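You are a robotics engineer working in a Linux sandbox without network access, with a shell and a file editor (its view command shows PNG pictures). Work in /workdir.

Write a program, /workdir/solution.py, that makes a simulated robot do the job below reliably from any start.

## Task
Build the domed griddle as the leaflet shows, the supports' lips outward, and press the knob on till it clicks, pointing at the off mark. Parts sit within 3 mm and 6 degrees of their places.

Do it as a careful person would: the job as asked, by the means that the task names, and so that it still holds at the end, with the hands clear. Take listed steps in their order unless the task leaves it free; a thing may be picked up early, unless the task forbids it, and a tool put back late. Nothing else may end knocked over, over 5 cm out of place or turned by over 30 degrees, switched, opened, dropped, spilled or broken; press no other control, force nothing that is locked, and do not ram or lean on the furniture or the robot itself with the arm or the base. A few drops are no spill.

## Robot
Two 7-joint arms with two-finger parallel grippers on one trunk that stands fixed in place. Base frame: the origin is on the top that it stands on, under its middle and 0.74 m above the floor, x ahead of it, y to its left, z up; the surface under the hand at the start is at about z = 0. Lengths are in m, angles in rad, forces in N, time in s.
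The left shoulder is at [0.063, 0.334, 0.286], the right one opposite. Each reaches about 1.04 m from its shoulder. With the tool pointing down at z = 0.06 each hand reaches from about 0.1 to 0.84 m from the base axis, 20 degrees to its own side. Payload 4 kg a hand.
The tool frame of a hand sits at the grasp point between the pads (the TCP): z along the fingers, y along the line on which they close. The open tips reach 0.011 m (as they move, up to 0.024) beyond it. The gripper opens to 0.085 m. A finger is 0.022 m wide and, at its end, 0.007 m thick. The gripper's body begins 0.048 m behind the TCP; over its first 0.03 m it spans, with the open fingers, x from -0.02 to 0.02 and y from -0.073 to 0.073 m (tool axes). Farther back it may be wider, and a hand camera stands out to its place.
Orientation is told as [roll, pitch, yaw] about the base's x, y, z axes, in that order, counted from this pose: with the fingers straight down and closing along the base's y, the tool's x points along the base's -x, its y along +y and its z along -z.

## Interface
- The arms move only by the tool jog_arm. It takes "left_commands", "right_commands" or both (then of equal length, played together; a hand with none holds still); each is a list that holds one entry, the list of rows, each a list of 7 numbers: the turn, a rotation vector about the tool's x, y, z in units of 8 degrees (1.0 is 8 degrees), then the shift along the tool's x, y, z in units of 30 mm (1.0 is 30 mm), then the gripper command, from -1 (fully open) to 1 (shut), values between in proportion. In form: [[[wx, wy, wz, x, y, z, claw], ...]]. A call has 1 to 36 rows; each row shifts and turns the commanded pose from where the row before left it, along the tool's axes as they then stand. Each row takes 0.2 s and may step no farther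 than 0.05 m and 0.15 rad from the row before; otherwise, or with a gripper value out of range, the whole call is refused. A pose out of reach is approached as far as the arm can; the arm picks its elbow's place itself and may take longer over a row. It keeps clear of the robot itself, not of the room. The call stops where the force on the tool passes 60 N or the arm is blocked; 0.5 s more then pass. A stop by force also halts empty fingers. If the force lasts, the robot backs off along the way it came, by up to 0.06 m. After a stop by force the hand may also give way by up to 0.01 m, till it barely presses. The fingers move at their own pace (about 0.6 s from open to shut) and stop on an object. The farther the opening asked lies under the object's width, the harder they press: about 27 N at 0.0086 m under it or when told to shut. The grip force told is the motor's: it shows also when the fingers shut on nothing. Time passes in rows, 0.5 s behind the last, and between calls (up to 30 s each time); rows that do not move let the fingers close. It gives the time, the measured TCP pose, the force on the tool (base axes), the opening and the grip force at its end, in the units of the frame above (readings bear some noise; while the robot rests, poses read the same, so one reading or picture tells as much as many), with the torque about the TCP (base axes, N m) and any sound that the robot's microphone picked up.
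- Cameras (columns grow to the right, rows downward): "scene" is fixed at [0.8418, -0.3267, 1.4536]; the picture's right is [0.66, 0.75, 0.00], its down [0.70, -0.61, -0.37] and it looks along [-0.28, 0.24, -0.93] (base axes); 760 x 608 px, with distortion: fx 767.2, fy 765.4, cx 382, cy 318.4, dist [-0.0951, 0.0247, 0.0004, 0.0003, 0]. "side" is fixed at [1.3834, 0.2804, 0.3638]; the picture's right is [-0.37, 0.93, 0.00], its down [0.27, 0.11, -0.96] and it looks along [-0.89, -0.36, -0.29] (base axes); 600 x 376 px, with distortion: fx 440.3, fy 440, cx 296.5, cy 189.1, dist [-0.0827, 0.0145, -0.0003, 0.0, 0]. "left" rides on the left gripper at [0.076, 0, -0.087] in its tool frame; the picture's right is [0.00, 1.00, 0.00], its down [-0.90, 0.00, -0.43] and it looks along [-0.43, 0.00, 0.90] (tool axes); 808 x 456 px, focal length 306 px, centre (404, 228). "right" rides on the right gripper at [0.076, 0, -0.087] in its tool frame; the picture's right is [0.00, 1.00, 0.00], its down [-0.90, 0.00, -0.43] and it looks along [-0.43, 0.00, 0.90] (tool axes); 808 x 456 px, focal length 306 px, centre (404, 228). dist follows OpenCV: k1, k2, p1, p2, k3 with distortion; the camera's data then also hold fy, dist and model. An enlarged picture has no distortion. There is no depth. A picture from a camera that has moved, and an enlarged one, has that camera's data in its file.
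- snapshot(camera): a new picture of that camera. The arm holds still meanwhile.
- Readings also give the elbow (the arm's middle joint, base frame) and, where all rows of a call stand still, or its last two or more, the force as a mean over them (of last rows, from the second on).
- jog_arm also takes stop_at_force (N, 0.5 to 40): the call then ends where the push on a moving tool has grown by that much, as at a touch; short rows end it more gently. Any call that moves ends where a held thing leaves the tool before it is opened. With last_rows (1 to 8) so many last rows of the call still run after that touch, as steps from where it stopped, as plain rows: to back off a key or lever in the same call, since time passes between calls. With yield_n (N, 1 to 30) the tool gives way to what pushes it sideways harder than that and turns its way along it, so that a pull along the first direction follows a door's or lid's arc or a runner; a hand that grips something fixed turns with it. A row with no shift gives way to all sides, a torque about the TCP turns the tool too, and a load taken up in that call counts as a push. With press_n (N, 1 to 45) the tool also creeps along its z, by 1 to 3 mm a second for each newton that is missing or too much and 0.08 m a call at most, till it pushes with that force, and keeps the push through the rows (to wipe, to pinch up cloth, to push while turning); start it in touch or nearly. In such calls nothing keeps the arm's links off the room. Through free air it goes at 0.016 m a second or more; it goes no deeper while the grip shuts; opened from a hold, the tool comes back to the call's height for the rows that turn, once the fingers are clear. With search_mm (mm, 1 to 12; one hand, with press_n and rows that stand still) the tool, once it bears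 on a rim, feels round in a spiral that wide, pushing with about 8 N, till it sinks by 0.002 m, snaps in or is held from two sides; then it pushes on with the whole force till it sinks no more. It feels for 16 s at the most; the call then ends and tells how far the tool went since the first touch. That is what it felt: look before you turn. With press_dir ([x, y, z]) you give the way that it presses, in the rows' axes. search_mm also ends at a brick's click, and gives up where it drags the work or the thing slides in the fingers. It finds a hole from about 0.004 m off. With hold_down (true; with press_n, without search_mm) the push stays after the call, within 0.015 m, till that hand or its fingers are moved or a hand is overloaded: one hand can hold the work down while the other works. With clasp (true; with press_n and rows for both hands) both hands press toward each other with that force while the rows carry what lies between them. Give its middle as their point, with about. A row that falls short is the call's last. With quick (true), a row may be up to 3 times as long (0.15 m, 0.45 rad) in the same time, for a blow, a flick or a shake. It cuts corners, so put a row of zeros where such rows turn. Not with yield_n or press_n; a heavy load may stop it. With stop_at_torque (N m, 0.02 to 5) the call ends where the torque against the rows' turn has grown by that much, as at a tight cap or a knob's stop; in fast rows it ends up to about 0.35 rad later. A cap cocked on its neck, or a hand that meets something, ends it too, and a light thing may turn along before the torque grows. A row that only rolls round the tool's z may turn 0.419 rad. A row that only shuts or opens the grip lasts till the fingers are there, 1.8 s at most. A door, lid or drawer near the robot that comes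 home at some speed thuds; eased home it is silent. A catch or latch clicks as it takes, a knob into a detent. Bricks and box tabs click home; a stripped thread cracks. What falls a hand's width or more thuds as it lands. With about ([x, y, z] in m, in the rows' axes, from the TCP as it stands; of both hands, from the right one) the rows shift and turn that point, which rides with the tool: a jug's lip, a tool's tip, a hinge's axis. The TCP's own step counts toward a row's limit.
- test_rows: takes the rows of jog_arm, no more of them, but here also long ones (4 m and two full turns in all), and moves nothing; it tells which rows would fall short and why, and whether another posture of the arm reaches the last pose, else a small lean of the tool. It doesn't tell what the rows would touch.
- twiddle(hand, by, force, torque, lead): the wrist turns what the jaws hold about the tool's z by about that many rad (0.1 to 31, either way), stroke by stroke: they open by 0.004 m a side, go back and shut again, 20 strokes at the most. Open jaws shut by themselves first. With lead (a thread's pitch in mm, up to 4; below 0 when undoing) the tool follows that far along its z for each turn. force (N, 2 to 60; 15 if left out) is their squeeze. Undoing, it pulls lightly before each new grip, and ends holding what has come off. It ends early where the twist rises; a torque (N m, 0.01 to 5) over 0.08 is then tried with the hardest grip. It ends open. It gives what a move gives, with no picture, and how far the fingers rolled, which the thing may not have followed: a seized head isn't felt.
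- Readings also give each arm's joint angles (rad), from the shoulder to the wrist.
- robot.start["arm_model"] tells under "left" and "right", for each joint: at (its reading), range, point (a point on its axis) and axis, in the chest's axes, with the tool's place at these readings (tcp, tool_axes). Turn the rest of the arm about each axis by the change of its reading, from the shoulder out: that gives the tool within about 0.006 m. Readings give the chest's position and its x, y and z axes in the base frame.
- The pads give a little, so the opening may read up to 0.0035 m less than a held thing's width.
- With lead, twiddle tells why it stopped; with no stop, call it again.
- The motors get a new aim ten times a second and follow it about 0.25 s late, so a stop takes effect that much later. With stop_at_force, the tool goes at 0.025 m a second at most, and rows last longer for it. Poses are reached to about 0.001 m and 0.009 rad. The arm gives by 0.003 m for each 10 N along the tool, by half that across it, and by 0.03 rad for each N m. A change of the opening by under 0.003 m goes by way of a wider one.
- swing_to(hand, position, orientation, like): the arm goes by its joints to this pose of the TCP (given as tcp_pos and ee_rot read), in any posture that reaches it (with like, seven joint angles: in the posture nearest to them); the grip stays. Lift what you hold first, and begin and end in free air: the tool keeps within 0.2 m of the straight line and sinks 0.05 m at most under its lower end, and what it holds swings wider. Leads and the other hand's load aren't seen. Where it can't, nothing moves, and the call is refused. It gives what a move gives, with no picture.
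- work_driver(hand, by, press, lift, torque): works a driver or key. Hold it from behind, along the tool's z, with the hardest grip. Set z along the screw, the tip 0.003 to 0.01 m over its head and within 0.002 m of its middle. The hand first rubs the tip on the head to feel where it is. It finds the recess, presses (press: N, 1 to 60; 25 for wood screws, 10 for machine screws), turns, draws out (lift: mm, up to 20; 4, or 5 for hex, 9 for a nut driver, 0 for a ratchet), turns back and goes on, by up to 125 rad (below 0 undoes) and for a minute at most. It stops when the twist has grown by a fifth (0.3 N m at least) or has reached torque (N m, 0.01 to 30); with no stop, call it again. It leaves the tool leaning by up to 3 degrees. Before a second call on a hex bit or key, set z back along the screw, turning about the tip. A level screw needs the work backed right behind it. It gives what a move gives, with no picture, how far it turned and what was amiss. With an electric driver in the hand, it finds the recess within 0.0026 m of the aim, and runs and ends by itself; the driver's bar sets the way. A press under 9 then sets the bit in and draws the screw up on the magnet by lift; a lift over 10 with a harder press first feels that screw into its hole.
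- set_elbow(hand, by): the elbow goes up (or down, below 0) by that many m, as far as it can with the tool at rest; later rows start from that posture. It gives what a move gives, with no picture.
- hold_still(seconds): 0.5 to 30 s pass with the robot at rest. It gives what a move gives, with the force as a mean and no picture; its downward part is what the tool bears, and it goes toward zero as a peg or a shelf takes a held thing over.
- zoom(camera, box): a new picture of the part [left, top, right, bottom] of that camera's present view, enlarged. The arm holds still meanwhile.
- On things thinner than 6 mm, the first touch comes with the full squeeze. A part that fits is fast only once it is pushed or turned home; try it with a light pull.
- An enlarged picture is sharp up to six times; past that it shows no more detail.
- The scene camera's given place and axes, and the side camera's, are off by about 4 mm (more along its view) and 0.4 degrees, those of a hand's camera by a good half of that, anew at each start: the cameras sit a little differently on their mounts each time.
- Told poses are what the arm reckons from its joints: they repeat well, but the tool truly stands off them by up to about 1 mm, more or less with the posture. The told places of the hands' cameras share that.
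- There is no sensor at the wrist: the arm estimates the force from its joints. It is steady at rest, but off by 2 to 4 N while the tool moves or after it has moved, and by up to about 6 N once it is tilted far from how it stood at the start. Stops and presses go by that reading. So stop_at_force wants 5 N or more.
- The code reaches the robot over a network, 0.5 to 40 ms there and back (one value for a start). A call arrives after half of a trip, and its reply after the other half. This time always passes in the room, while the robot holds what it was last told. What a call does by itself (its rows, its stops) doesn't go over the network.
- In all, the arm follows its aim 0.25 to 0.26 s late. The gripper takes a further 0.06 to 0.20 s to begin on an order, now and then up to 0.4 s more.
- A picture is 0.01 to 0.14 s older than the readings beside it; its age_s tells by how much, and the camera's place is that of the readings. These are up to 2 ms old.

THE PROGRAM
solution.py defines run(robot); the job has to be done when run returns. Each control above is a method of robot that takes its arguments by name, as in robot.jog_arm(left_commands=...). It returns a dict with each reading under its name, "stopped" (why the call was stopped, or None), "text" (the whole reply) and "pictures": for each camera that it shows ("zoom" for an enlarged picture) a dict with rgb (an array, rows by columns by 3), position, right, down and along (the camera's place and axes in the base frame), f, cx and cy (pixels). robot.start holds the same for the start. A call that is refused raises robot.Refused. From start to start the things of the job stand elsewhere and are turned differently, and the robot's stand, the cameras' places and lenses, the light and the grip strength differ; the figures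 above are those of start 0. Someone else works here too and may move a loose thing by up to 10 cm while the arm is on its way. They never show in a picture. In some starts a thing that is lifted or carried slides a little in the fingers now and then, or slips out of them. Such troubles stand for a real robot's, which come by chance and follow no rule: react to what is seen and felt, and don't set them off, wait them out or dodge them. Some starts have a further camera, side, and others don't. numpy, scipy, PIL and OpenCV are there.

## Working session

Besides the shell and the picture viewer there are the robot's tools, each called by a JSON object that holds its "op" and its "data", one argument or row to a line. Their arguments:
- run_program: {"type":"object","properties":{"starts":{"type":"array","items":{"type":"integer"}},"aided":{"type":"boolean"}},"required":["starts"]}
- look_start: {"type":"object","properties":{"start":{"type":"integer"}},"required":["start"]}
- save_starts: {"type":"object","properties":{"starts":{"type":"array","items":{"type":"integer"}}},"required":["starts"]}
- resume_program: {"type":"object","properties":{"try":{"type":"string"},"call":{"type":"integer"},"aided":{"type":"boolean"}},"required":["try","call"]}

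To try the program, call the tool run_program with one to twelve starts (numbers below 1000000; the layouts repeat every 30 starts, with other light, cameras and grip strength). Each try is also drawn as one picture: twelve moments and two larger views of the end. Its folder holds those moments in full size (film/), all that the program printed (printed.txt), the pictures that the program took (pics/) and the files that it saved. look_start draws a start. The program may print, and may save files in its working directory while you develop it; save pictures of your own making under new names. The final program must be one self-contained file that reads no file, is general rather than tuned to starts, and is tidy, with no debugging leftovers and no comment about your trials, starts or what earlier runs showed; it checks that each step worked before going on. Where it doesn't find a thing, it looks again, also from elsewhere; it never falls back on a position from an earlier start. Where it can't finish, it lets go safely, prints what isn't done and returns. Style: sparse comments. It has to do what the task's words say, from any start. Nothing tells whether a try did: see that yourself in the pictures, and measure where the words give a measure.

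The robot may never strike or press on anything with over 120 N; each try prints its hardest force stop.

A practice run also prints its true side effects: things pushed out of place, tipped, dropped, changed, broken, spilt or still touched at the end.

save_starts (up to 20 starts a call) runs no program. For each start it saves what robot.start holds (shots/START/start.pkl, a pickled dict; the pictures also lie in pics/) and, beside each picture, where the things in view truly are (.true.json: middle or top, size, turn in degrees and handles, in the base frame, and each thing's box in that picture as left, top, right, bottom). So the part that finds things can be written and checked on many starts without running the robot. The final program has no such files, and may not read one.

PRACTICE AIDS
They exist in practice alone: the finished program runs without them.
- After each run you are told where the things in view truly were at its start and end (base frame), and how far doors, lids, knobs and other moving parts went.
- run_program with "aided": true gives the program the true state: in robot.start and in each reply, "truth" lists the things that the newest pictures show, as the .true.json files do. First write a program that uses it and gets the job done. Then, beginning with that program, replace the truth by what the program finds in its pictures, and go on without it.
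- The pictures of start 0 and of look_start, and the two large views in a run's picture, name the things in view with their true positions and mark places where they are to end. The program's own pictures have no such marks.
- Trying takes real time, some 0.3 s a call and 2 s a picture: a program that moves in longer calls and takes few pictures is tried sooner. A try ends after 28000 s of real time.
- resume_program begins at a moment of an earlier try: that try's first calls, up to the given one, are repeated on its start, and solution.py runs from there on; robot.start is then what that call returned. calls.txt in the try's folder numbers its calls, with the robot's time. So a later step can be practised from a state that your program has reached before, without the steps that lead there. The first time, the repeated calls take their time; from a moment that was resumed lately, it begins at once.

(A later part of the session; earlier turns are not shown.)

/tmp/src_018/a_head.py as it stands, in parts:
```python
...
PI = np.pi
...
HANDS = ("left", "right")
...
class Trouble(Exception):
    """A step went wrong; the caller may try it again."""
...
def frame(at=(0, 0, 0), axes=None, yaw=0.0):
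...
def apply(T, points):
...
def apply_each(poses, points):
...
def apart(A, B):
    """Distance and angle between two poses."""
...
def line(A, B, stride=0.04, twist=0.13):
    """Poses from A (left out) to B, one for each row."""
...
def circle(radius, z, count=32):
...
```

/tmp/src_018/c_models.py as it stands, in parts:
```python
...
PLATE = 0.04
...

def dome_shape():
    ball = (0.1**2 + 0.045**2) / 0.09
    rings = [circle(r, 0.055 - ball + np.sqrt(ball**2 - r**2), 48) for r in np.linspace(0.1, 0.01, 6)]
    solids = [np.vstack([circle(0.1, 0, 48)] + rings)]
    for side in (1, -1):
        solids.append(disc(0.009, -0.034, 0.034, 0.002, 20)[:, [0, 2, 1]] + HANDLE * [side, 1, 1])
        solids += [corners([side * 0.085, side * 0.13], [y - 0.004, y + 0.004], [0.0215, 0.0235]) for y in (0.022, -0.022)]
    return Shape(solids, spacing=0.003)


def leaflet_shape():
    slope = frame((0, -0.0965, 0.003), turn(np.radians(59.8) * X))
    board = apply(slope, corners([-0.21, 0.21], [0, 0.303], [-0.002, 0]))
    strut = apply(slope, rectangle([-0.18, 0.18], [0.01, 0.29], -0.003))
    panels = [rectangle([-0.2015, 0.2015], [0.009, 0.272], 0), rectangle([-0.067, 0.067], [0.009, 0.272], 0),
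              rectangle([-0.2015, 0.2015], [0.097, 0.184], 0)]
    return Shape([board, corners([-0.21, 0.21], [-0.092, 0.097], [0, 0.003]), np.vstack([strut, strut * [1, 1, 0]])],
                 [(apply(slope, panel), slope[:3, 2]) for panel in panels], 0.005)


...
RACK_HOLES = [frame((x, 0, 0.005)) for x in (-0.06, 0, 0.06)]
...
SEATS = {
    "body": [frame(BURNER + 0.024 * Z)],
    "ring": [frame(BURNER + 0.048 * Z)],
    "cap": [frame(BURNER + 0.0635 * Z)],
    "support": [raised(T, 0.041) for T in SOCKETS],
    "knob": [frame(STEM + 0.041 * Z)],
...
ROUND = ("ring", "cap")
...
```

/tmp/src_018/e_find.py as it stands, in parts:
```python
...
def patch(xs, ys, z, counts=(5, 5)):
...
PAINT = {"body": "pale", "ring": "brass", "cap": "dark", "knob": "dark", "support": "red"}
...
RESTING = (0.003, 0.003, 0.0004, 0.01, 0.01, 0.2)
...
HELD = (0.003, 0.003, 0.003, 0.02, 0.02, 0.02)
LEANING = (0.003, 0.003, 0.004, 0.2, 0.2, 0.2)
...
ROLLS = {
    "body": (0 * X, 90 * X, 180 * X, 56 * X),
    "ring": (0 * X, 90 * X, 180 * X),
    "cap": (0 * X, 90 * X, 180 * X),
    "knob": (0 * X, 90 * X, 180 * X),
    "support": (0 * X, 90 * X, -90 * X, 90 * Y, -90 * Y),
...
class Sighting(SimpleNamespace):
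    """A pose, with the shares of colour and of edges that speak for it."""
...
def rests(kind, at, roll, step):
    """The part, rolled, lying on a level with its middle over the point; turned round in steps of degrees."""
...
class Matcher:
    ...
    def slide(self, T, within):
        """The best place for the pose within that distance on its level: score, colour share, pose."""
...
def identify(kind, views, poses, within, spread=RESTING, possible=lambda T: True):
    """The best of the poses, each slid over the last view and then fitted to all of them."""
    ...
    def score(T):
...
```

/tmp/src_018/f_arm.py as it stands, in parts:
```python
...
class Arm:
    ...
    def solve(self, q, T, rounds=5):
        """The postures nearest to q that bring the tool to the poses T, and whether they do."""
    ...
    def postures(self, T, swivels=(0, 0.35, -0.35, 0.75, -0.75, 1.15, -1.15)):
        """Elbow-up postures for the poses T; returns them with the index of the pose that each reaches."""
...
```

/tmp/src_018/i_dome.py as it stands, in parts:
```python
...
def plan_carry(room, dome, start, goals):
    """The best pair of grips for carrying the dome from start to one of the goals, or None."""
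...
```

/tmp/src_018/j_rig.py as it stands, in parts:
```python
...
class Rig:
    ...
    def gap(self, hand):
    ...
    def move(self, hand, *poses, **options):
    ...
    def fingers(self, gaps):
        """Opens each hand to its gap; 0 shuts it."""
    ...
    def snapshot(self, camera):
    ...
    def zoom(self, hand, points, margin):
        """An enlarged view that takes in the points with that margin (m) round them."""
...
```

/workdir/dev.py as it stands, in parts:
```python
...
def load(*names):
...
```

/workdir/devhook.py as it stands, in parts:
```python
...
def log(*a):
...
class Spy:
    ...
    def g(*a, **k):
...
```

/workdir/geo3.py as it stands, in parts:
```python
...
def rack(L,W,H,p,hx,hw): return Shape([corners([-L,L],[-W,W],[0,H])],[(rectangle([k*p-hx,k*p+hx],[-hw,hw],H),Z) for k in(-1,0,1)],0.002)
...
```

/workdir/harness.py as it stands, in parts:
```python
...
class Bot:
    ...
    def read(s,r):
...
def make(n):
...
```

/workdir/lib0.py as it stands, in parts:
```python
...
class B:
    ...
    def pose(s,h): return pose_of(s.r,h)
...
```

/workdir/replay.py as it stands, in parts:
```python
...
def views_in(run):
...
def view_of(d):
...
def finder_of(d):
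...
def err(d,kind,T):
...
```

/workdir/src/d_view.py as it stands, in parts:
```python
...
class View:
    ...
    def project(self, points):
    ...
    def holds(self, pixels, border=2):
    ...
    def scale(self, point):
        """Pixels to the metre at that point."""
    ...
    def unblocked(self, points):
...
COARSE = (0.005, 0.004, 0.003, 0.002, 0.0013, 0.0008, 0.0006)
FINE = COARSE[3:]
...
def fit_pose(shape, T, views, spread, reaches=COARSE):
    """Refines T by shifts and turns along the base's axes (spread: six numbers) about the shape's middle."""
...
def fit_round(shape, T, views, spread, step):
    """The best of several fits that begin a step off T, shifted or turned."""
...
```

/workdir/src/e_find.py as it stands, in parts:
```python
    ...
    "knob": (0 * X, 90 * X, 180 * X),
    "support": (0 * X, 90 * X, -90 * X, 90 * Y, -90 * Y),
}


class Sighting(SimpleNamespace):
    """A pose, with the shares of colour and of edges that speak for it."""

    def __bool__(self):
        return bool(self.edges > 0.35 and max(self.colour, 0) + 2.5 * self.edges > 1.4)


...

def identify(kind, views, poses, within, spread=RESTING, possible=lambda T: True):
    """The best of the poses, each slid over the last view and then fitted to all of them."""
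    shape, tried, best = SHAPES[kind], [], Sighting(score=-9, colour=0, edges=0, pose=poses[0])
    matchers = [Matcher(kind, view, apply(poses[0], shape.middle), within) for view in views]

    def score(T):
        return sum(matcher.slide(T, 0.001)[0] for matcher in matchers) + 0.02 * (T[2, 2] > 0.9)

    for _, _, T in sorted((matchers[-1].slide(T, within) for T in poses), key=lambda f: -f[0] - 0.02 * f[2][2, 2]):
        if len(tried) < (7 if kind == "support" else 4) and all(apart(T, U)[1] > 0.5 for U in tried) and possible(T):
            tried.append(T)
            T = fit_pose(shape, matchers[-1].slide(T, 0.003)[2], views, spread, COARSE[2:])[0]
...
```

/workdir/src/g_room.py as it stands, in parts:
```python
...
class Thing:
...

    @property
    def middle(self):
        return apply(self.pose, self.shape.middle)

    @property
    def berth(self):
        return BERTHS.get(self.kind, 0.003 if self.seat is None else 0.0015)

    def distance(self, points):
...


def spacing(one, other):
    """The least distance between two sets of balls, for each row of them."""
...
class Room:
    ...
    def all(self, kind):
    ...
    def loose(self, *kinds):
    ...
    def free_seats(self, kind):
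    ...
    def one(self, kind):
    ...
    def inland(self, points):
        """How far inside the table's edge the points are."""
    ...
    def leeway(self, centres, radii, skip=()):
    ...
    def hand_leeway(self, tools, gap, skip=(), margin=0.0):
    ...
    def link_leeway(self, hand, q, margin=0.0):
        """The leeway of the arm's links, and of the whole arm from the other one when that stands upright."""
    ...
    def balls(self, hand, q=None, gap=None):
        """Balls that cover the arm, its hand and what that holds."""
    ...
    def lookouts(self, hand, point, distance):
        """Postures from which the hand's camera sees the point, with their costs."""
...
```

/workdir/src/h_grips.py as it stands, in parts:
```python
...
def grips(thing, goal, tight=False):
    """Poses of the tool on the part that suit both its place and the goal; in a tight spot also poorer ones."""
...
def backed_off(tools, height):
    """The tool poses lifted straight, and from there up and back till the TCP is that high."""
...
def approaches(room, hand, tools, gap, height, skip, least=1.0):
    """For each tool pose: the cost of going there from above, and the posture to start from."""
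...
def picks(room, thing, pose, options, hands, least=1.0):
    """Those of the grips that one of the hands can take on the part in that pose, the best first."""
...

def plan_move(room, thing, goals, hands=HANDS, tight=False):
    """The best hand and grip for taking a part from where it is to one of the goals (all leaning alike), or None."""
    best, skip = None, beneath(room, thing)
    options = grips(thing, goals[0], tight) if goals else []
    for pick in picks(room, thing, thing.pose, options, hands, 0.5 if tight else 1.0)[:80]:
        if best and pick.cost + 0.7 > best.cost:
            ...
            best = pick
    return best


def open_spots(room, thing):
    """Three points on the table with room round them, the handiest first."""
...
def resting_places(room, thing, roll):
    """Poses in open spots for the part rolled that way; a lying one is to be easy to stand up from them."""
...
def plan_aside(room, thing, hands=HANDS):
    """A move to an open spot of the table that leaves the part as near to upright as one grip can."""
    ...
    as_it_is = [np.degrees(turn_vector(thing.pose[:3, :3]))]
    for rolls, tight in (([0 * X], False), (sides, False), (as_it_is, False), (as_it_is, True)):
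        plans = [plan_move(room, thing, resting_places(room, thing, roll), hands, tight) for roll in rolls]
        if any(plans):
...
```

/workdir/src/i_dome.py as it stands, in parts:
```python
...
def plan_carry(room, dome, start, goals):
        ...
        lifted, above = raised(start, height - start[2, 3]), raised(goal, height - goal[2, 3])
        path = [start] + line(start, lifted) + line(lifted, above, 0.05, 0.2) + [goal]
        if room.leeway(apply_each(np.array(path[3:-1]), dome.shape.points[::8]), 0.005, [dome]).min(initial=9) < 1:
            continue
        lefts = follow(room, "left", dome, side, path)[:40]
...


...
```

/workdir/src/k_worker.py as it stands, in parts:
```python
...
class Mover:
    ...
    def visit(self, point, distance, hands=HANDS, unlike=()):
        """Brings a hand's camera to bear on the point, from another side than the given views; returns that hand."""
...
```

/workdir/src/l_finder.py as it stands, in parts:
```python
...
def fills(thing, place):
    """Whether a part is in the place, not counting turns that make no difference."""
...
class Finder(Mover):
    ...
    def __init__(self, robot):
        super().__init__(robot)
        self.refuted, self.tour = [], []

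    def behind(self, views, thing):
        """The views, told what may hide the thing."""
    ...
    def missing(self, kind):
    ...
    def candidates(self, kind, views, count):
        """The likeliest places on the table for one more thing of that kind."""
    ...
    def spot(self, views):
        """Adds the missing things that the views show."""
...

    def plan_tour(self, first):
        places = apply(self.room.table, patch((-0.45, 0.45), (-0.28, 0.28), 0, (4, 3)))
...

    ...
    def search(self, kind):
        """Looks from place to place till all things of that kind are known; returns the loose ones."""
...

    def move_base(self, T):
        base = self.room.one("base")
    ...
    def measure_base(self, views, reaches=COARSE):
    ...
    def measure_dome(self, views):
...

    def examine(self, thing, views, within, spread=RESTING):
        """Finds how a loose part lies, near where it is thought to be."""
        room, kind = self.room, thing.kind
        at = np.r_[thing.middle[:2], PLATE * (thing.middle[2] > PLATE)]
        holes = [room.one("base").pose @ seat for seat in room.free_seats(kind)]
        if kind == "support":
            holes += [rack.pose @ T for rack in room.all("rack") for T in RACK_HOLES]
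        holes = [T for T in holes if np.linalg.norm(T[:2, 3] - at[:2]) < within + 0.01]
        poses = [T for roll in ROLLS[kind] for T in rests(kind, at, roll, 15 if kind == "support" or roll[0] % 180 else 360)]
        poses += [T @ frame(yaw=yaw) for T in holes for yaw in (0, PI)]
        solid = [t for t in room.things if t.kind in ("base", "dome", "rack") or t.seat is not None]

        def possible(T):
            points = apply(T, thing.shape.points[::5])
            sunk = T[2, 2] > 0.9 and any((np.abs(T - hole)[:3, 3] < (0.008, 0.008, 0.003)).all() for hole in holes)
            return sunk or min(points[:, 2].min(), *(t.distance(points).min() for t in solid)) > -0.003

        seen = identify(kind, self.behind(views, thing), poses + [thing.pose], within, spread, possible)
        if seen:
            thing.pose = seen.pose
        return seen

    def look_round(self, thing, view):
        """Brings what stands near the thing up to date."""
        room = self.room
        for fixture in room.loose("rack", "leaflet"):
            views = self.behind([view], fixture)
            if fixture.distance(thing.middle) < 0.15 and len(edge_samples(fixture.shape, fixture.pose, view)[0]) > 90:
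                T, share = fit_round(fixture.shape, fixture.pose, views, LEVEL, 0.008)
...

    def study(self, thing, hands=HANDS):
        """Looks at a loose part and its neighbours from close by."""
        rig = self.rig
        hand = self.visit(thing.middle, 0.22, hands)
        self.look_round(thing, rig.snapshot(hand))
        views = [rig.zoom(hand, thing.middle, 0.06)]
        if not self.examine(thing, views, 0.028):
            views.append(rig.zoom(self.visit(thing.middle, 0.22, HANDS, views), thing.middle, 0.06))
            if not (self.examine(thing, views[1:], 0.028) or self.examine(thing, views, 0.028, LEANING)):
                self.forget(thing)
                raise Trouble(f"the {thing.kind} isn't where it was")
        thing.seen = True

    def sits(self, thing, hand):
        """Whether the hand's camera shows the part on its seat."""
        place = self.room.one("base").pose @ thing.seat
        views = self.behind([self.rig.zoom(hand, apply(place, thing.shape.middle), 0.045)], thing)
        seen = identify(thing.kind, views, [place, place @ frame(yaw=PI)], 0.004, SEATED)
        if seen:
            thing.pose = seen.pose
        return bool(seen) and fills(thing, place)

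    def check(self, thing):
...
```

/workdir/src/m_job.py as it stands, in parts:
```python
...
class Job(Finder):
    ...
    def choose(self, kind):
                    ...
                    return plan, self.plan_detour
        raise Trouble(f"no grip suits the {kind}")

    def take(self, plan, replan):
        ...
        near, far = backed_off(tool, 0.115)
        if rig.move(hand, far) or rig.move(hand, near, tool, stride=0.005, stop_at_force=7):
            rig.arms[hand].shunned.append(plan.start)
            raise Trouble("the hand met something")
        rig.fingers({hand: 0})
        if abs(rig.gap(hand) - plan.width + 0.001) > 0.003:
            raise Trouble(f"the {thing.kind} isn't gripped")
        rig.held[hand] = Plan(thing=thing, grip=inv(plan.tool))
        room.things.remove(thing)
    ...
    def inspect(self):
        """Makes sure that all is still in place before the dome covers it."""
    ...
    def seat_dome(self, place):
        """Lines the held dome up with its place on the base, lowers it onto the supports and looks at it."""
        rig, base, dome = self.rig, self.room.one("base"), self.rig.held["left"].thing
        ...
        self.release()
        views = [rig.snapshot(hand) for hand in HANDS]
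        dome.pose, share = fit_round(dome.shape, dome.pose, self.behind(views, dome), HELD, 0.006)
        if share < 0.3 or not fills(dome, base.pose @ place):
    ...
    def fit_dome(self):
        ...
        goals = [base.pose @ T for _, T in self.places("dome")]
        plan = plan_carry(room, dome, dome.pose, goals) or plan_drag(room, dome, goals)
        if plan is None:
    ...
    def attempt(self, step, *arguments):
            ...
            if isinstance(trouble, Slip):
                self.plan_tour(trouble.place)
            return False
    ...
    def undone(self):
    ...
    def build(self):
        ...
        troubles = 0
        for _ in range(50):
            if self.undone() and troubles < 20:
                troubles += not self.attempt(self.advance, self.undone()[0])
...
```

View /workdir/runs/019_start24/film.png

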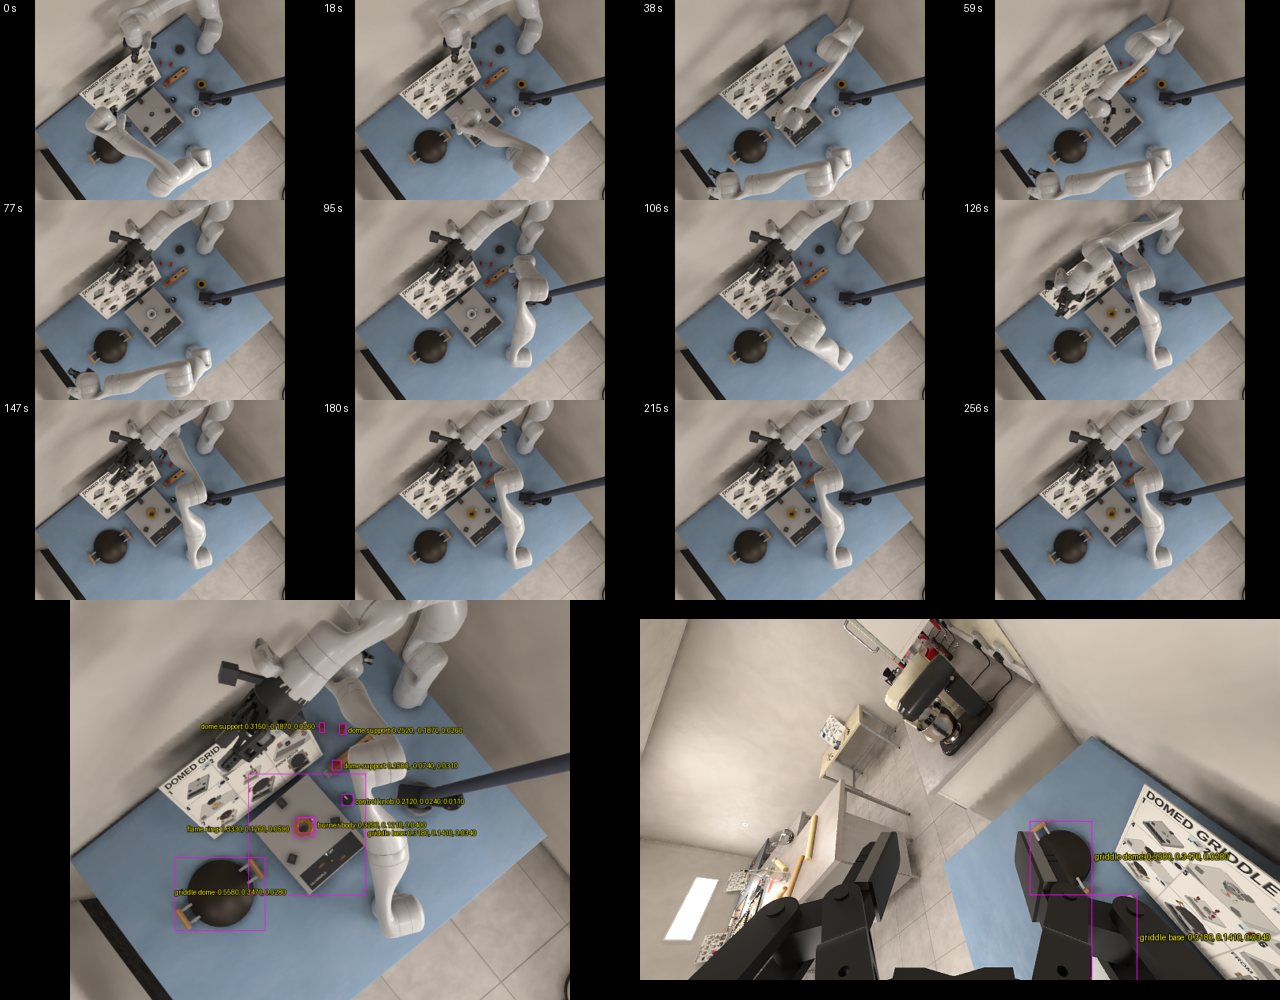

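```bash
cd /workdir && export OMP_NUM_THREADS=1 OPENBLAS_NUM_THREADS=1; cat > t7.py <<'E'
from harness import *
V=pickle.load(open('runs/019_start24/views.pkl','rb')); d=V[-1]
j=make(24); r=j.room; r.table=d['table']; r.walls=d['walls']
for k,T,seat in d['things'][3:]:
    t=Thing(k,T); t.seat=None if seat is None else SEATS[k][seat]; r.things.append(t)
t=r.one('cap'); print(t.middle, 'inland',r.inland(t.middle),[round(dd-w@t.middle,3) for w,dd in r.walls], r.walls[0][0], r.table[:3,3])
o=grips(t,t.pose,True); tools=t.pose@[g.tool for g in o]; lw=r.hand_leeway(tools,o[0].opening,[t]); print(len(o),(lw>0.5).sum(),lw.max())
for h in HANDS:
    q,i=r.arms[h].postures(tools[lw>0.5]); print(h,len(q), r.link_leeway(h,q).max() if len(q) else '')
E
python3 t7.py
cat > stats.py <<'E'
import re,glob,sys,numpy as np
from collections import defaultdict
R=defaultdict(list)
for f in sum([glob.glob(f'runs/{a}_*/log.txt') for a in sys.argv[1:]],[]):
    ctx='';
    for l in open(f):
        m=re.search(r'\] > (\w+)',l)
        if m: ctx=m.group(1)
        m=re.search(r'examine (\w+) (\w+) col(\S+) edg(\S+) .*ERR\[(.*?)\]',l)
        if m:
            e=np.linalg.norm(np.array(m.group(5).split(),float)); R[m.group(1),'comb' if ctx=='comb' else 'near',e<4.5 if not 4.5<e<15 else None].append((float(m.group(3)),float(m.group(4)),m.group(2)=='True'))
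for k in sorted(R,key=str):
    A=np.array(R[k]); 
    if k[2]: print(k,len(A),'rejected',int((1-A[:,2]).sum()),'col',np.percentile(A[:,0],[0,5,50]).round(2),'edg',np.percentile(A[:,1],[0,5,50]).round(2))
    elif k[2] is False or k[2]==False: print(k,len(A),'accepted',[tuple(a) for a in A[A[:,2]>0][:,:2].tolist()][:12])
E
python3 stats.py 018 019 | sed 's/np.//g'
python3 - <<'E'
import pickle,glob,numpy as np
for f in sorted(glob.glob('/workdir/runs/01[89]_*/views.pkl')):
    d=pickle.load(open(f,'rb'))[-1]['truth']
    b,m=d['base'][-1],d['dome'][-1]; a=np.radians(b['yaw']); p=np.array(b['centre'][:2])+0.0225*np.array([-np.sin(a),np.cos(a)])
    e=(np.array(m['centre'][:2])-p)*1e3
    if np.linalg.norm(e)<20: print(f.split('/')[-2][4:],round(np.linalg.norm(e),1),end='; ')
E
```

```text
[ 0.23 -0.47  0.01] inland 0.015554152238661023 [np.float64(0.031), np.float64(1.282), np.float64(0.218)] [ 0.71 -0.7   0.  ] [0.31 0.19 0.  ]
1907 48 1.4605940846369125
left 388 1.0068862404554955
right 0 
('body', 'comb', False_) 148 accepted [(0.36, 0.45), (0.15, 0.6)]
('body', 'comb', True_) 8 rejected 1 col [-0.03  0.09  0.44] edg [0.46 0.5  0.64]
('body', 'near', False_) 9 accepted [(0.6, 0.42)]
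('body', 'near', True_) 72 rejected 0 col [-0.09  0.19  0.48] edg [0.52 0.73 0.82]
('cap', 'comb', False_) 1074 accepted [(-0.06, 0.59), (-0.88, 0.6), (-0.89, 0.6), (-0.89, 0.6), (0.21, 0.54), (-0.89, 0.6), (-0.11, 0.61), (0.22, 0.49), (-0.88, 0.62), (-0.88, 0.62), (0.21, 0.55), (-0.89, 0.65)]
('cap', 'comb', True_) 10 rejected 0 col [0.62 0.65 0.74] edg [0.48 0.51 0.64]
('cap', 'near', False_) 41 accepted []
('cap', 'near', True_) 91 rejected 0 col [0.27 0.46 0.79] edg [0.4  0.49 0.61]
('knob', 'comb', False_) 21 accepted []
('knob', 'comb', True_) 1 rejected 0 col [0.33 0.33 0.33] edg [0.6 0.6 0.6]
('knob', 'near', False_) 1 accepted []
('knob', 'near', True_) 101 rejected 0 col [-0.45 -0.29  0.38] edg [0.52 0.56 0.7 ]
('ring', 'comb', False_) 156 accepted [(-0.74, 0.96)]
('ring', 'comb', True_) 11 rejected 5 col [-0.03  0.05  0.47] edg [0.29 0.29 0.37]
('ring', 'near', False_) 6 accepted []
('ring', 'near', True_) 73 rejected 2 col [-0.07  0.36  0.47] edg [0.22 0.62 0.75]
('support', 'comb', False_) 541 accepted [(0.57, 0.53), (0.63, 0.42), (0.68, 0.39), (-0.98, 0.59), (0.14, 0.6), (-0.94, 0.61), (0.71, 0.42), (-0.98, 0.56), (0.45, 0.39), (0.78, 0.41), (0.77, 0.76), (0.63, 0.39)]
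('support', 'comb', True_) 25 rejected 0 col [0.24 0.4  0.86] edg [0.54 0.56 0.72]
('support', 'near', False_) 51 accepted [(0.21, 0.64)]
('support', 'near', True_) 324 rejected 0 col [0.   0.71 0.89] edg [0.56 0.66 0.82]
start0 0.6; start1 0.7; start21 0.8; start22 0.3; start24 0.8; start28 2.1; start3 0.7; start43 0.4; start5 0.7; start7 0.9; start14 1.7; start16 2.3; start18 0.6; start2 0.5; start4 1.0; start6 0.8; start8 1.1; start9 0.9; 
```

```bash
cd /workdir && export OMP_NUM_THREADS=1 OPENBLAS_NUM_THREADS=1; cat >> t7.py <<'E'
T=tools[lw>0.5]; near,far=backed_off(T,0.115)
print('leans',np.degrees(np.arccos(-T[:,2,2])).round(0)[:48:4])
print('near',r.hand_leeway(near,o[0].opening,[t]).max(),'far',r.hand_leeway(far,o[0].opening,[t],0.01).max())
c,s=approaches(r,'left',T,o[0].opening,0.115,[t],0.5); print(np.isfinite(c).sum())
P=picks(r,t,t.pose,o,HANDS,0.5); print(len(P),[round(p.cost,1) for p in P[:5]])
print(open_spots(r,t)); print(plan_aside(r,t))
E
python3 t7.py | tail -6
```

```text
leans [40. 50. 60. 40. 40. 50. 40. 50. 20. 30. 30. 20.]
near 1.4605940846369125 far 1.6250094033255287
0
0 []
[array([ 0.25, -0.32,  0.  ]), array([ 0.15, -0.05,  0.  ]), array([0.47, 0.55, 0.  ])]
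None
```

```bash
cd /workdir && export OMP_NUM_THREADS=1 OPENBLAS_NUM_THREADS=1; cat >> t7.py <<'E'
arm=r.arms['left']; q,i=arm.postures(T); ab,re=arm.solve(q,far[i],6)
l0,l1=r.link_leeway('left',q),r.link_leeway('left',ab,0.007); lw2=np.min([r.hand_leeway(U,o[0].opening,[t]) for U in (T,near,(near+far)/2)]+[r.hand_leeway(far,o[0].opening,[t],0.01)],0)
for k in np.argsort(-np.minimum(l0,l1))[:8]: print(re[k],round(l0[k],2),round(l1[k],2),round(lw2[i[k]],2),round(np.degrees(np.arccos(-T[i[k],2,2]))),ab[k])
k=np.argmax(l0); c,ra=r.balls('left',ab[k]); print(round(l0[k],2),round(l1[k],2),ab[k],[(th.kind,round((th.distance(c[0,9:16])-ra[9:16]).min(),3)) for th in r.things[:3]], spacing((c,ra),(r.arms['right'].shoulder+np.outer([0,.06,.12,.18],Z),np.full(4,.058))))
print(arm.low,arm.high)
E
python3 t7.py | tail -10
```

```text
True 1.01 0.89 0.44 20 [ 1.14  1.32 -1.2   0.59  1.25  1.25  2.76]
True 1.0 0.89 0.44 20 [ 1.14  1.32 -1.2   0.59 -1.89 -1.25 -0.38]
True 0.89 0.87 0.44 20 [ 1.19  1.23 -0.8   0.6   0.85  1.14  2.84]
True 0.74 0.72 0.44 20 [ 1.27  1.17 -0.38  0.6   0.41  1.06  2.96]
True 0.18 0.25 0.44 20 [ 1.57  1.19  0.8   0.64 -0.82  1.14 -2.92]
True 0.29 0.15 0.7 20 [ 1.21  1.33 -1.19  0.52  1.34  1.31  2.49]
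True 0.28 0.15 0.57 20 [ 1.21  1.33 -1.2   0.53  1.34  1.31  2.48]
True 0.28 0.14 0.7 20 [ 1.21  1.33 -1.19  0.52 -1.8  -1.31 -0.65]
1.01 0.89 [ 1.14  1.32 -1.2   0.59  1.25  1.25  2.76] [('trunk', np.float64(0.245)), ('column', np.float64(0.387)), ('column', np.float64(0.047))] [0.04]
[-3.05 -2.2  -3.05  0.03 -3.05 -2.04 -3.05] [3.05 2.2  3.05 2.53 3.05 2.04 3.05]
```

```bash
cd /workdir && for r in 018_start28 019_start14 019_start16 019_start4 019_start8; do echo $r; grep -E "measure_base|dome fit|stop_=6|plan_carry c" runs/$r/log.txt | tail -7 | sed -e 's/  */ /g; s/up\[[^]]*\]//; s/ q\[[^]]*\]..\[[^]]*\]//g; s/STOP.*//; s/^\[[^]]*\]//' | cut -c1-130; done; cd runs/019_start16; ls f30*dome* f31*dome*; python3 ../../mont.py ../../v/a.png 2 0.72 $(ls f306*dome*) $(ls f314*dome*)
```

```text
018_start28
 dome fit [374.4 497.4 0.1] yaw17.7  ERR[-0.6 0.4 -0.6] dyaw-0.3 tilt0 share0.79
 measure_base [287.6 179. 0.2] yaw169.7  ERR[ 0.6 -0. 2.7] dyaw-0.3 tilt0 share0.66 0.4s
 dome fit [284.2 155. 115.2] yaw-10.5  ERR[ 0.3 -0. 0.5] dyaw-0.5 tilt0 share0.80
 measure_base [287.6 178.8 0.2] yaw169.7  ERR[ 0.6 -0.2 2.7] dyaw-0.3 tilt0 share0.67 0.4s
 dome fit [283.2 157.4 97.4] yaw-10.3  ERR[-0.7 0.3 -0.3] dyaw-0.3 tilt0 share0.72
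 . jog_a 11 stop_=6 l[412. 134. 109.6] F[ 2.1 -3.7 -1.2] g0.0678 r[155.1 172.8 116.7] F[-1. 1.4 -3.6] g0.0179 
 dome fit [283.7 155.9 82.3] yaw-10.3  ERR[-1.1 -0. -0.4] dyaw-0.3 tilt0 share0.80
019_start14
 dome fit [720.6 6.2 0.9] yaw90.5  ERR[-0.5 0.2 0.2] dyaw-0.5 tilt0 share0.60
 measure_base [467. 11.8 -0. ] yaw-17.4  ERR[-1.1 -0.2 2.5] dyaw-0.4 tilt0 share0.41 0.5s
 dome fit [473.1 32.2 114.6] yaw162.5  ERR[-1.1 -0.7 0.9] dyaw-0.5 tilt0 share0.69
 measure_base [466.5 11.9 -0. ] yaw-17.3  ERR[-1.6 -0.1 2.5] dyaw-0.3 tilt0 share0.56 0.6s
 dome fit [474.1 33. 97.8] yaw163.0  ERR[-0. -1. 1.1] dyaw-0.0 tilt0 share0.73
 . jog_a 11 stop_=6 l[349.6 73.1 117.9] F[0.9 1.5 0.3] g0.0176 r[595.7 -8.8 119.4] F[-1.7 0.2 2.6] g0.018 
 dome fit [473.7 33.9 83.5] yaw162.5  ERR[ 0.9 -0. 0.8] dyaw-0.5 tilt0 share0.57
019_start16
 measure_base [504.1 -59.7 -0.1] yaw22.6  ERR[-1. 0.4 2.4] dyaw-0.4 tilt0 share0.65 0.4s
 dome fit [495.4 -39.6 115.4] yaw22.7  ERR[-0.8 -0.6 0.7] dyaw0.7 tilt0 share0.65
 measure_base [504. -59.5 -0. ] yaw22.6  ERR[-1. 0.6 2.5] dyaw-0.4 tilt0 share0.68 0.5s
 dome fit [495.3 -39. 97.8] yaw22.5  ERR[-0.7 -1. 1.1] dyaw0.5 tilt0 share0.66
 . jog_a 11 stop_=6 l[613.1 18. 116. ] F[1.3 3.6 0.2] g0.0179 r[373.6 -84. 118.2] F[-2.8 3. 0. ] g0.0179 
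 dome fit [494.7 -36.6 83.2] yaw22.3  ERR[-1.2 0.4 0.5] dyaw0.3 tilt0 share0.47
 dome fit [495.8 -38.5 83.2] yaw22.4  ERR[-0.1 -1.5 0.5] dyaw0.4 tilt0 share0.63
019_start4
 dome fit [209.3 107.5 1. ] yaw92.5  ERR[-0.7 0.4 0.3] dyaw-179.5 tilt0 share0.50
 measure_base [ 277.6 -248. 0.1] yaw-92.3  ERR[-0.5 -0. 2.6] dyaw0.7 tilt0 share0.56 0.5s
 dome fit [ 299.9 -248.3 112.3] yaw87.9  ERR[0. 0.6 0.6] dyaw179.9 tilt1 share0.66
 measure_base [ 278.7 -248.3 0.1] yaw-92.3  ERR[ 0.7 -0.4 2.6] dyaw0.7 tilt0 share0.64 0.6s
 dome fit [ 299.9 -248.7 97.8] yaw87.8  ERR[-0.1 0.3 0.1] dyaw179.8 tilt1 share0.65
 . jog_a 11 stop_=6 l[ 312.6 -121.1 121.4] F[ 1.7 -0.5 -0.9] g0.0179 r[ 298. -380.3 121.1] F[-0.8 0.9 -2.1] g0.0179 
 dome fit [ 300.6 -249.6 83.4] yaw87.8  ERR[-0.4 0.4 0.7] dyaw179.8 tilt0 share0.54
019_start8
 dome fit [847.4 -76.3 0. ] yaw93.3  ERR[-0.6 0.7 -0.7] dyaw0.3 tilt0 share0.67
 measure_base [541.2 21.4 0.2] yaw-175.0  ERR[-0.8 0.5 2.7] dyaw0.0 tilt0 share0.69 0.5s
 dome fit [543.8 -0.1 113.5] yaw5.0  ERR[-0.3 0.2 -0.2] dyaw0.0 tilt1 share0.77
 measure_base [541.4 21.5 0.2] yaw-175.2  ERR[-0.6 0.6 2.7] dyaw-0.2 tilt0 share0.68 0.4s
 dome fit [543.2 -0.4 98.3] yaw4.8  ERR[ 0.3 0.8 -0.3] dyaw-0.2 tilt0 share0.78
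 . jog_a 11 stop_=6 l[671.8 15.8 116.7] F[ 1.9 -0.1 1.5] g0.018 r[412.8 -6.5 116.5] F[-1. 0. -1.5] g0.018 
 dome fit [543.4 -1.8 81.9] yaw4.8  ERR[ 0.5 0.3 -0.8] dyaw-0.2 tilt0 share0.62
f302_098_dome.jpg
f302_099_dome.jpg
f306_101_dome.jpg
f306_102_dome.jpg
f314_103_dome.jpg
f314_104_dome.jpg
f317_105_dome.jpg
```

View /workdir/v/a.png

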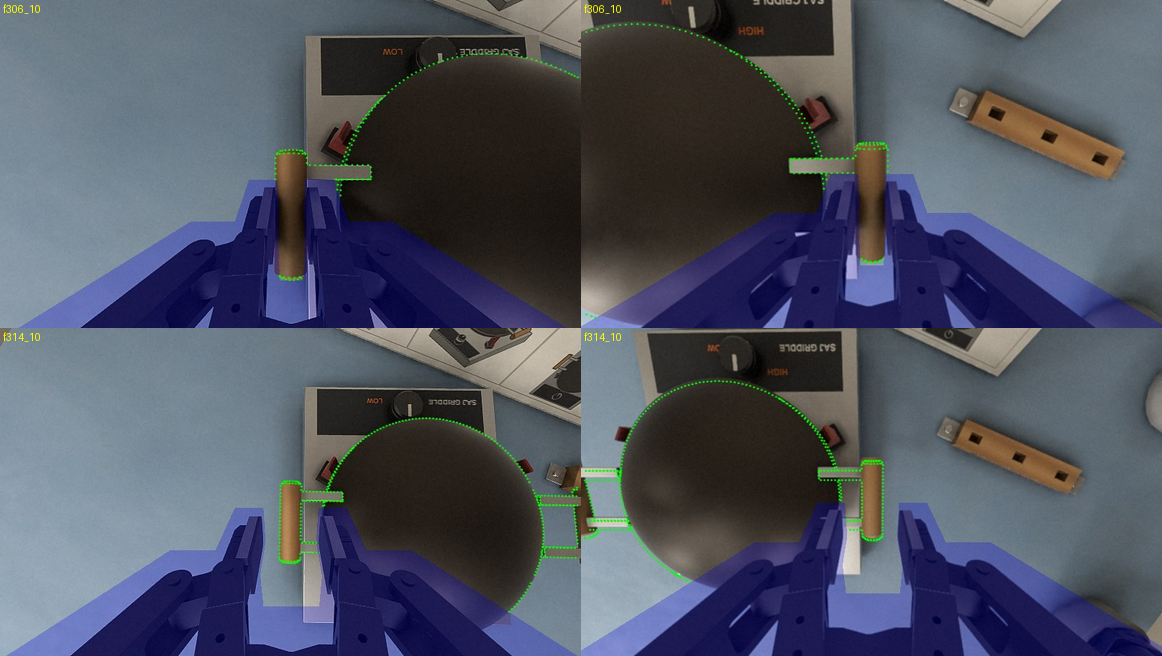

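```bash
cd /workdir && export OMP_NUM_THREADS=1 OPENBLAS_NUM_THREADS=1; cat > t7.py <<'E'
from replay import *
import glob,inspect
src=open('src/c_models.py').read(); src=src[src.index('def dome_shape'):src.index('def leaflet_shape')]
sets=[]
for f in sorted(glob.glob('runs/01[89]_*')):
    V=views_in(f[5:]); b=V[-1]['truth']['base'][-1]; m=V[-1]['truth']['dome'][-1]
    if m['centre'][2]<0.1: continue
    P=[d for d in V if d['camera']!='scene' and d['wide']]; P=P[-2:] if '16' not in f[-2:] else P[-3:-1]
    sets.append((f[5:],[view_of(d) for d in P],[T for k,T,s in P[-1]['things'] if k=='dome'][0],m))
def shape(r,z0):
    g=dict(G); exec(src.replace('circle(0.1, 0, 48)',f'circle({r}, {z0}, 48)').replace('np.linspace(0.1,',f'np.linspace({r},'),g); return g['dome_shape']()
for r,z0 in ((0.1,0),(0.1005,0),(0.101,0)):
    sh=shape(r,z0); E=[]
    for n,vs,T,m in sets:
        U,s=fit_pose(sh,T,vs,HELD,COARSE); E.append([*((U[:2,3]-m['centre'][:2])*1e3),(U[2,3]-0.0817)*1e3,s])
    E=np.array(E); print(r,z0,'rms xy',np.sqrt((E[:,:2]**2).sum(1).mean()).round(2),'z',E[:,2].mean().round(2),E[:,2].std().round(2),'share',E[:,3].mean().round(3))
    if r==0.1: print(E[:,2].round(1))
E
python3 t7.py
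```

```text
0.1 0 rms xy 0.93 z 1.07 0.56 share 0.668
[1.1 1.6 0.1 1.5 0.7 0.5 1.8 1.7 0.1 0.9 1.9 1.1 1.1 1.3 1.7 1.2 0.3 0.9]
0.1005 0 rms xy 0.88 z 1.24 0.46 share 0.642
0.101 0 rms xy 0.89 z 1.11 0.49 share 0.566
```

```bash
cd /workdir && cp -r src /tmp/src_019 && python3 - <<'E'
def sub(f,a,b):
    s=open(f).read(); assert s.count(a)==1,(f,a,s.count(a)); open(f,'w').write(s.replace(a,b))
def cut(f,a,b,new):
    s=open(f).read(); i=s.index(a); j=s.index(b,i); open(f,'w').write(s[:i]+new+s[j:])
F='src/l_finder.py'
sub(F,'self.refuted, self.tour = [], []','self.refuted, self.unseen, self.focus, self.searches = [], [], None, 0')
cut(F,'    def plan_tour','    def move_base','''    def plan_search(self, focus):
        """Takes every place on the table and on the base as not yet looked at; those near the focus come first."""
        room = self.room
        places = apply(room.table, patch((-0.58, 0.58), (-0.405, 0.405), 0.012, (30, 21)))
        places = places[np.min([t.distance(places) for t in room.things if t.kind not in PAINT], 0) > 0.012]
        tops = [apply(base.pose, patch((-0.08, 0.08), (-0.1, 0.1), PLATE + 0.045, (4, 5))) for base in room.all("base")]
        self.unseen, self.focus, self.refuted = np.vstack([places, *tops]), focus * [1, 1, 0], []

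    def forget(self, thing):
        """Drops a thing that isn't where it was thought to be."""
        self.room.things.remove(thing)
        if thing.seen or not len(self.unseen):
            self.plan_search(thing.middle)
        if not thing.seen:
            self.refuted.append((thing.kind, thing.middle))

    def in_sight(self, view, points):
        view.blockers = [(thing.shape, thing.pose) for thing in self.room.things]
        return view.unblocked(points) & view.holds(view.project(points), 25)

    def comb(self, kind, hand, view, places):
        """Takes a closer look at the likeliest places in a hand's view, on the table and on the base."""
        poses = [T for score, T in self.candidates(kind, [view], 4) if score > 0.1 and view.scale(T[:3, 3]) > 550]
        poses += [frame((x, y, PLATE)) for x, y, z in places if z > PLATE]
        taken = [t.middle for t in self.room.things if t.kind in PAINT] + [p for k, p in self.refuted if k == kind]
        sightings = [self.examine(Thing(kind, T), [view], 0.03) for T in poses]
        things = [Thing(kind, seen.pose) for seen in sorted(sightings, key=lambda seen: -seen.score) if seen.edges > 0.2]
        for thing in [t for t in things if all(np.linalg.norm(t.middle - place) > 0.012 for place in taken)][:2]:
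            views = [self.rig.zoom(hand, thing.middle, 0.055)]
            if self.examine(thing, views, 0.02) or self.examine(thing, views, 0.02, LEANING):
                if all(np.linalg.norm(thing.middle - place) > 0.012 for place in taken):
                    return self.room.things.append(thing)

    def look_further(self, kind, overview):
        """Looks from close by at the next place, rather at one that is hidden in the overview."""
        places = self.unseen
        point = places[np.argmin(np.linalg.norm(places - self.focus, axis=1) + 0.1 * self.in_sight(overview, places))]
        done = np.linalg.norm(places - point, axis=1) < 0.045
        self.unseen = places[~done]
        if any(len(self.room.lookouts(hand, point, 0.28)[0]) for hand in HANDS):
            hand = self.visit(point, 0.28)
            view = self.rig.snapshot(hand)
            done |= self.in_sight(view, places) & (np.linalg.norm(places - view.eye, axis=1) < 0.42)
            self.unseen = places[~done]
            if kind in PAINT:
                self.comb(kind, hand, view, places[done])
            self.spot([view])

    def search(self, kind):
        """Looks from place to place till all things of that kind are known; returns the loose ones."""
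        if self.missing(kind) and not len(self.unseen) and self.searches < 3:
            self.plan_search(self.room.table[:3, 3])
            self.searches += 1
        while self.missing(kind) and len(self.unseen):
            overview = self.rig.snapshot("scene")
            self.spot([overview])
            if self.missing(kind):
                self.look_further(kind, overview)
        if not self.room.loose(kind):
            raise Trouble(f"the {kind} is nowhere to be seen")
        return self.room.loose(kind)

''')
cut(F,'    def examine','    def look_round','''    def examine(self, thing, views, within, spread=RESTING):
        """Finds how a loose part lies, near where it is thought to be."""
        room, kind, (x, y, z) = self.room, thing.kind, thing.middle
        holes = [room.one("base").pose @ seat for seat in room.free_seats(kind)]
        if kind == "support":
            holes += [rack.pose @ T for rack in room.all("rack") for T in RACK_HOLES]
        holes = [T for T in holes if np.linalg.norm(T[:2, 3] - (x, y)) < within + 0.015]
        solid = [t for t in room.things if t.kind in ("base", "dome", "rack") or t.seat is not None]
        levels = [PLATE * (z > PLATE - 0.004)]
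        levels += [t.top for t in solid if t.kind in ("rack", "body", *ROUND) and t.distance([x, y, t.top]) < 0.01][-1:]
        rolls = ROLLS[kind] + (LEANS[kind == "support"] if spread is LEANING else ())
        poses = [T for level in levels for roll in rolls
                 for T in rests(kind, (x, y, level), roll, 15 if kind == "support" or roll[0] % 180 else 360)]
        poses += [T @ frame(yaw=yaw) for T in holes for yaw in (0, PI)]

        def intrusion(T):
            points = apply(T, thing.shape.points[::5])
            depths = -np.min([t.distance(points) for t in solid], 0)
            for hole in holes:
                depths[np.linalg.norm((points - hole[:3, 3])[:, :2], axis=1) < min(thing.shape.half[0] + 0.003, 0.022)] = 0
            return max(depths.max(), -points[:, 2].min(), -room.inland(points.mean(0)))

        seen = identify(kind, self.behind(views, thing), poses + [thing.pose], within, spread, intrusion)
        if seen:
            thing.pose = seen.pose
        return seen

''')
cut(F,'    def study','    def sits','''    def study(self, thing, hands=HANDS):
        """Looks at a loose part and its neighbours from close by; from two sides if it may lean on something."""
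        rig = self.rig
        if not any(len(self.room.lookouts(hand, thing.middle, 0.22)[0]) for hand in HANDS):
            self.forget(thing)
            raise Trouble(f"the {thing.kind} is out of reach")
        hand = self.visit(thing.middle, 0.22, hands)
        self.look_round(thing, rig.snapshot(hand))
        views = [rig.zoom(hand, thing.middle, 0.06)]
        seen = self.examine(thing, views, 0.028)
        if not seen or seen.edges < (0.65 if thing.trail else 0.5):
            views.append(rig.zoom(self.visit(thing.middle, 0.22, HANDS, views), thing.middle, 0.06))
            level = self.examine(thing, views, 0.028)
            leaning = self.examine(copy.copy(thing), views, 0.028, LEANING)
            if leaning and (not level or leaning.edges > level.edges + 0.1 and leaning.score > level.score):
                thing.pose = leaning.pose
            elif not (level or seen or self.examine(thing, views[1:], 0.028)):
                self.forget(thing)
                raise Trouble(f"the {thing.kind} isn't where it was")
        thing.seen = True

''')
E_='src/e_find.py'
sub(E_,'''    "support": (0 * X, 90 * X, -90 * X, 90 * Y, -90 * Y),
}
''','''    "support": (0 * X, 90 * X, -90 * X, 90 * Y, -90 * Y),
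}
# The turns in which a disc, or a support, can lean on something.
LEANS = (tuple(angle * X for angle in (20, 40, 70, 110, 140, 160)),
         tuple(angle * axis for angle in (25, 50, 70, 110, 130) for axis in (X, -X, Y, -Y)))
''')
sub(E_,'return bool(self.edges > 0.35 and max(self.colour, 0) + 2.5 * self.edges > 1.4)','return bool(self.edges > 0.35 and self.colour > -0.65 and max(self.colour, 0) + 2.5 * self.edges > 1.4)')
sub(E_,'''possible=lambda T: True):
    """The best of the poses, each slid over the last view and then fitted to all of them."""''','''intrusion=lambda T: 0):
    """The best of the poses, each slid over the last view and then fitted to all of them.

    intrusion(T) tells how deep the part would be in other things.
    """''')
cut(E_,'        if len(tried) < (7','    return best','''        fresh = len(tried) < (7 if kind == "support" else 4) and all(apart(T, U)[1] > 0.5 for U in tried)
        if fresh and intrusion(T) < 0.003 + spread[2]:
            tried.append(T)
            T = fit_pose(shape, matchers[-1].slide(T, 0.003)[2], views, spread, COARSE[2:])[0]
            if kind in ("body", "knob"):
                spun = [U for yaw in np.radians(range(0, 360, 5)) if intrusion(U := T @ frame(yaw=yaw)) < 0.003]
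                T = max(spun, key=lambda U: matchers[-1].slide(U, 0)[0], default=T)
            T, share = fit_pose(shape, T, views, spread, FINE)
            if score(T) > best.score and intrusion(T) < 0.003:
                best = Sighting(score=score(T), colour=matchers[-1].slide(T, 0)[1], edges=share, pose=T)
''')
sub('src/g_room.py','''    @property
    def berth''','''    @property
    def top(self):
        return apply(self.pose, self.shape.vertices)[:, 2].max()

    @property
    def berth''')
H='src/h_grips.py'
sub(H,'def plan_move(room, thing, goals, hands=HANDS, tight=False):','def plan_move(room, thing, goals, hands=HANDS, least=1.0):')
sub(H,'grips(thing, goals[0], tight) if','grips(thing, goals[0], least < 1) if')
sub(H,'hands, 0.5 if tight else 1.0)[:80]','hands, least)[:80]')
sub(H,'''for rolls, tight in (([0 * X], False), (sides, False), (as_it_is, False), (as_it_is, True)):
        plans = [plan_move(room, thing, resting_places(room, thing, roll), hands, tight) for roll in rolls]''','''for rolls, least in (([0 * X], 1), (sides, 1), (as_it_is, 1), (as_it_is, 0.55), (as_it_is, 0.25)):
        plans = [plan_move(room, thing, resting_places(room, thing, roll), hands, least) for roll in rolls]''')
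sub('src/i_dome.py','''        if room.leeway(apply_each(np.array(path[3:-1]), dome.shape.points[::8]), 0.005, [dome]).min(initial=9) < 1:''','''        aloft = np.array([lifted] + line(lifted, above, 0.05, 0.2))
        if room.leeway(apply_each(aloft, dome.shape.points[::8]), 0.005, [dome]).min() < 1:''')
sub('src/i_dome.py','''        path = [start] + line(start, lifted) + line(lifted, above, 0.05, 0.2) + [goal]
        aloft = np.array([lifted] + line(lifted, above, 0.05, 0.2))
''','''        aloft = np.array([lifted] + line(lifted, above, 0.05, 0.2))
        path = [start, *line(start, lifted)[:-1], *aloft, goal]
''')
M='src/m_job.py'
sub(M,'self.plan_tour(trouble.place)','self.plan_search(trouble.place)')
sub(M,'''        raise Trouble(f"no grip suits the {kind}")
''','''        for thing in room.loose(kind):
            thing.seen = False
            self.forget(thing)
        raise Trouble(f"no grip suits the {kind}")
''')
sub(M,'''        if rig.move(hand, far) or rig.move(hand, near, tool, stride=0.005, stop_at_force=7):
            rig.arms[hand].shunned.append(plan.start)
            raise Trouble("the hand met something")
        rig.fingers({hand: 0})
        if abs(rig.gap(hand) - plan.width + 0.001) > 0.003:
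            raise Trouble(f"the {thing.kind} isn't gripped")
''','''        met = rig.move(hand, far) or rig.move(hand, near, tool, stride=0.005, stop_at_force=7)
        if not met:
            rig.fingers({hand: 0})
        if met or abs(rig.gap(hand) - plan.width + 0.001) > 0.003:
            rig.arms[hand].shunned.append(plan.start)
            raise Trouble("the hand met something" if met else f"the {thing.kind} isn't gripped")
''')
cut(M,'''        views = [rig.snapshot(hand) for hand in HANDS]
        dome.pose, share = fit_round''','        plan = plan_carry(room, dome, dome.pose','''        if not self.dome_sits([rig.snapshot(hand) for hand in HANDS]):
            raise Trouble("the dome may not sit right")

    def dome_sits(self, views):
        base, dome = self.room.one("base"), self.room.one("dome")
        self.measure_base(views)
        dome.pose, share = fit_round(dome.shape, dome.pose, self.behind(views, dome), HELD, 0.006)
        if share > 0.3 and fills(dome, base.pose @ SEATS["dome"][0]):
            dome.seat = SEATS["dome"][0]
        return dome.seat is not None

    def fit_dome(self):
        room, base, (dome,) = self.room, self.room.one("base"), self.search("dome")
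        on_base = np.linalg.norm((dome.middle - base.middle)[:2]) < 0.15
        if not on_base:
            self.inspect()
        views = [self.rig.snapshot(self.visit(dome.middle, 0.3))]
        if on_base and self.dome_sits(views):
            return
        self.measure_dome(views)
        goals = [base.pose @ T for _, T in self.places("dome")]
''')
sub(M,'lowers it onto the supports and looks at it.','lowers it onto the supports and checks it.')
sub(M,'''        for _ in range(50):
            if self.undone() and troubles < 20:''','''        for _ in range(70):
            if self.undone() and troubles < 30:''')
E
cat > t7.py <<'E'
from replay import *
import time
V={d['call']:d for d in views_in('019_start17')}
for calls in ((34,),(30,34),(34,37),(34,45)):
    f=finder_of(V[calls[-1]]); t=f.room.one('body'); vs=[view_of(V[c]) for c in calls]
    for sp in (RESTING,LEANING):
        t0=time.time(); s=f.examine(copy.copy(t),vs,0.028,sp); print(calls,bool(s),round(s.score,2),round(s.edges,2),np.degrees(np.arccos(s.pose[2,2])).round(0),err(V[calls[-1]],'body',s.pose),round(time.time()-t0,1))
E
export OMP_NUM_THREADS=1 OPENBLAS_NUM_THREADS=1; python3 t7.py
```

```text
Traceback (most recent call last):
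  File "/workdir/t7.py", line 7, in <module>
    t0=time.time(); s=f.examine(copy.copy(t),vs,0.028,sp); print(calls,bool(s),round(s.score,2),round(s.edges,2),np.degrees(np.arccos(s.pose[2,2])).round(0),err(V[calls[-1]],'body',s.pose),round(time.time()-t0,1))
                      ~~~~~~~~~^^^^^^^^^^^^^^^^^^^^^^^^^^
  File "/workdir/src/l_finder.py", line 206, in examine
    seen = identify(kind, self.behind(views, thing), poses + [thing.pose], within, spread, intrusion)
                          ~~~~~~~~~~~^^^^^^^^^^^^^^
  File "/workdir/src/l_finder.py", line 29, in behind
    carried = [(load.thing.shape, self.rig.tool(hand) @ load.grip) for hand, load in self.rig.loads().items()
                                                                                     ^^^^^^^^^^^^^^
AttributeError: 'types.SimpleNamespace' object has no attribute 'loads'
```

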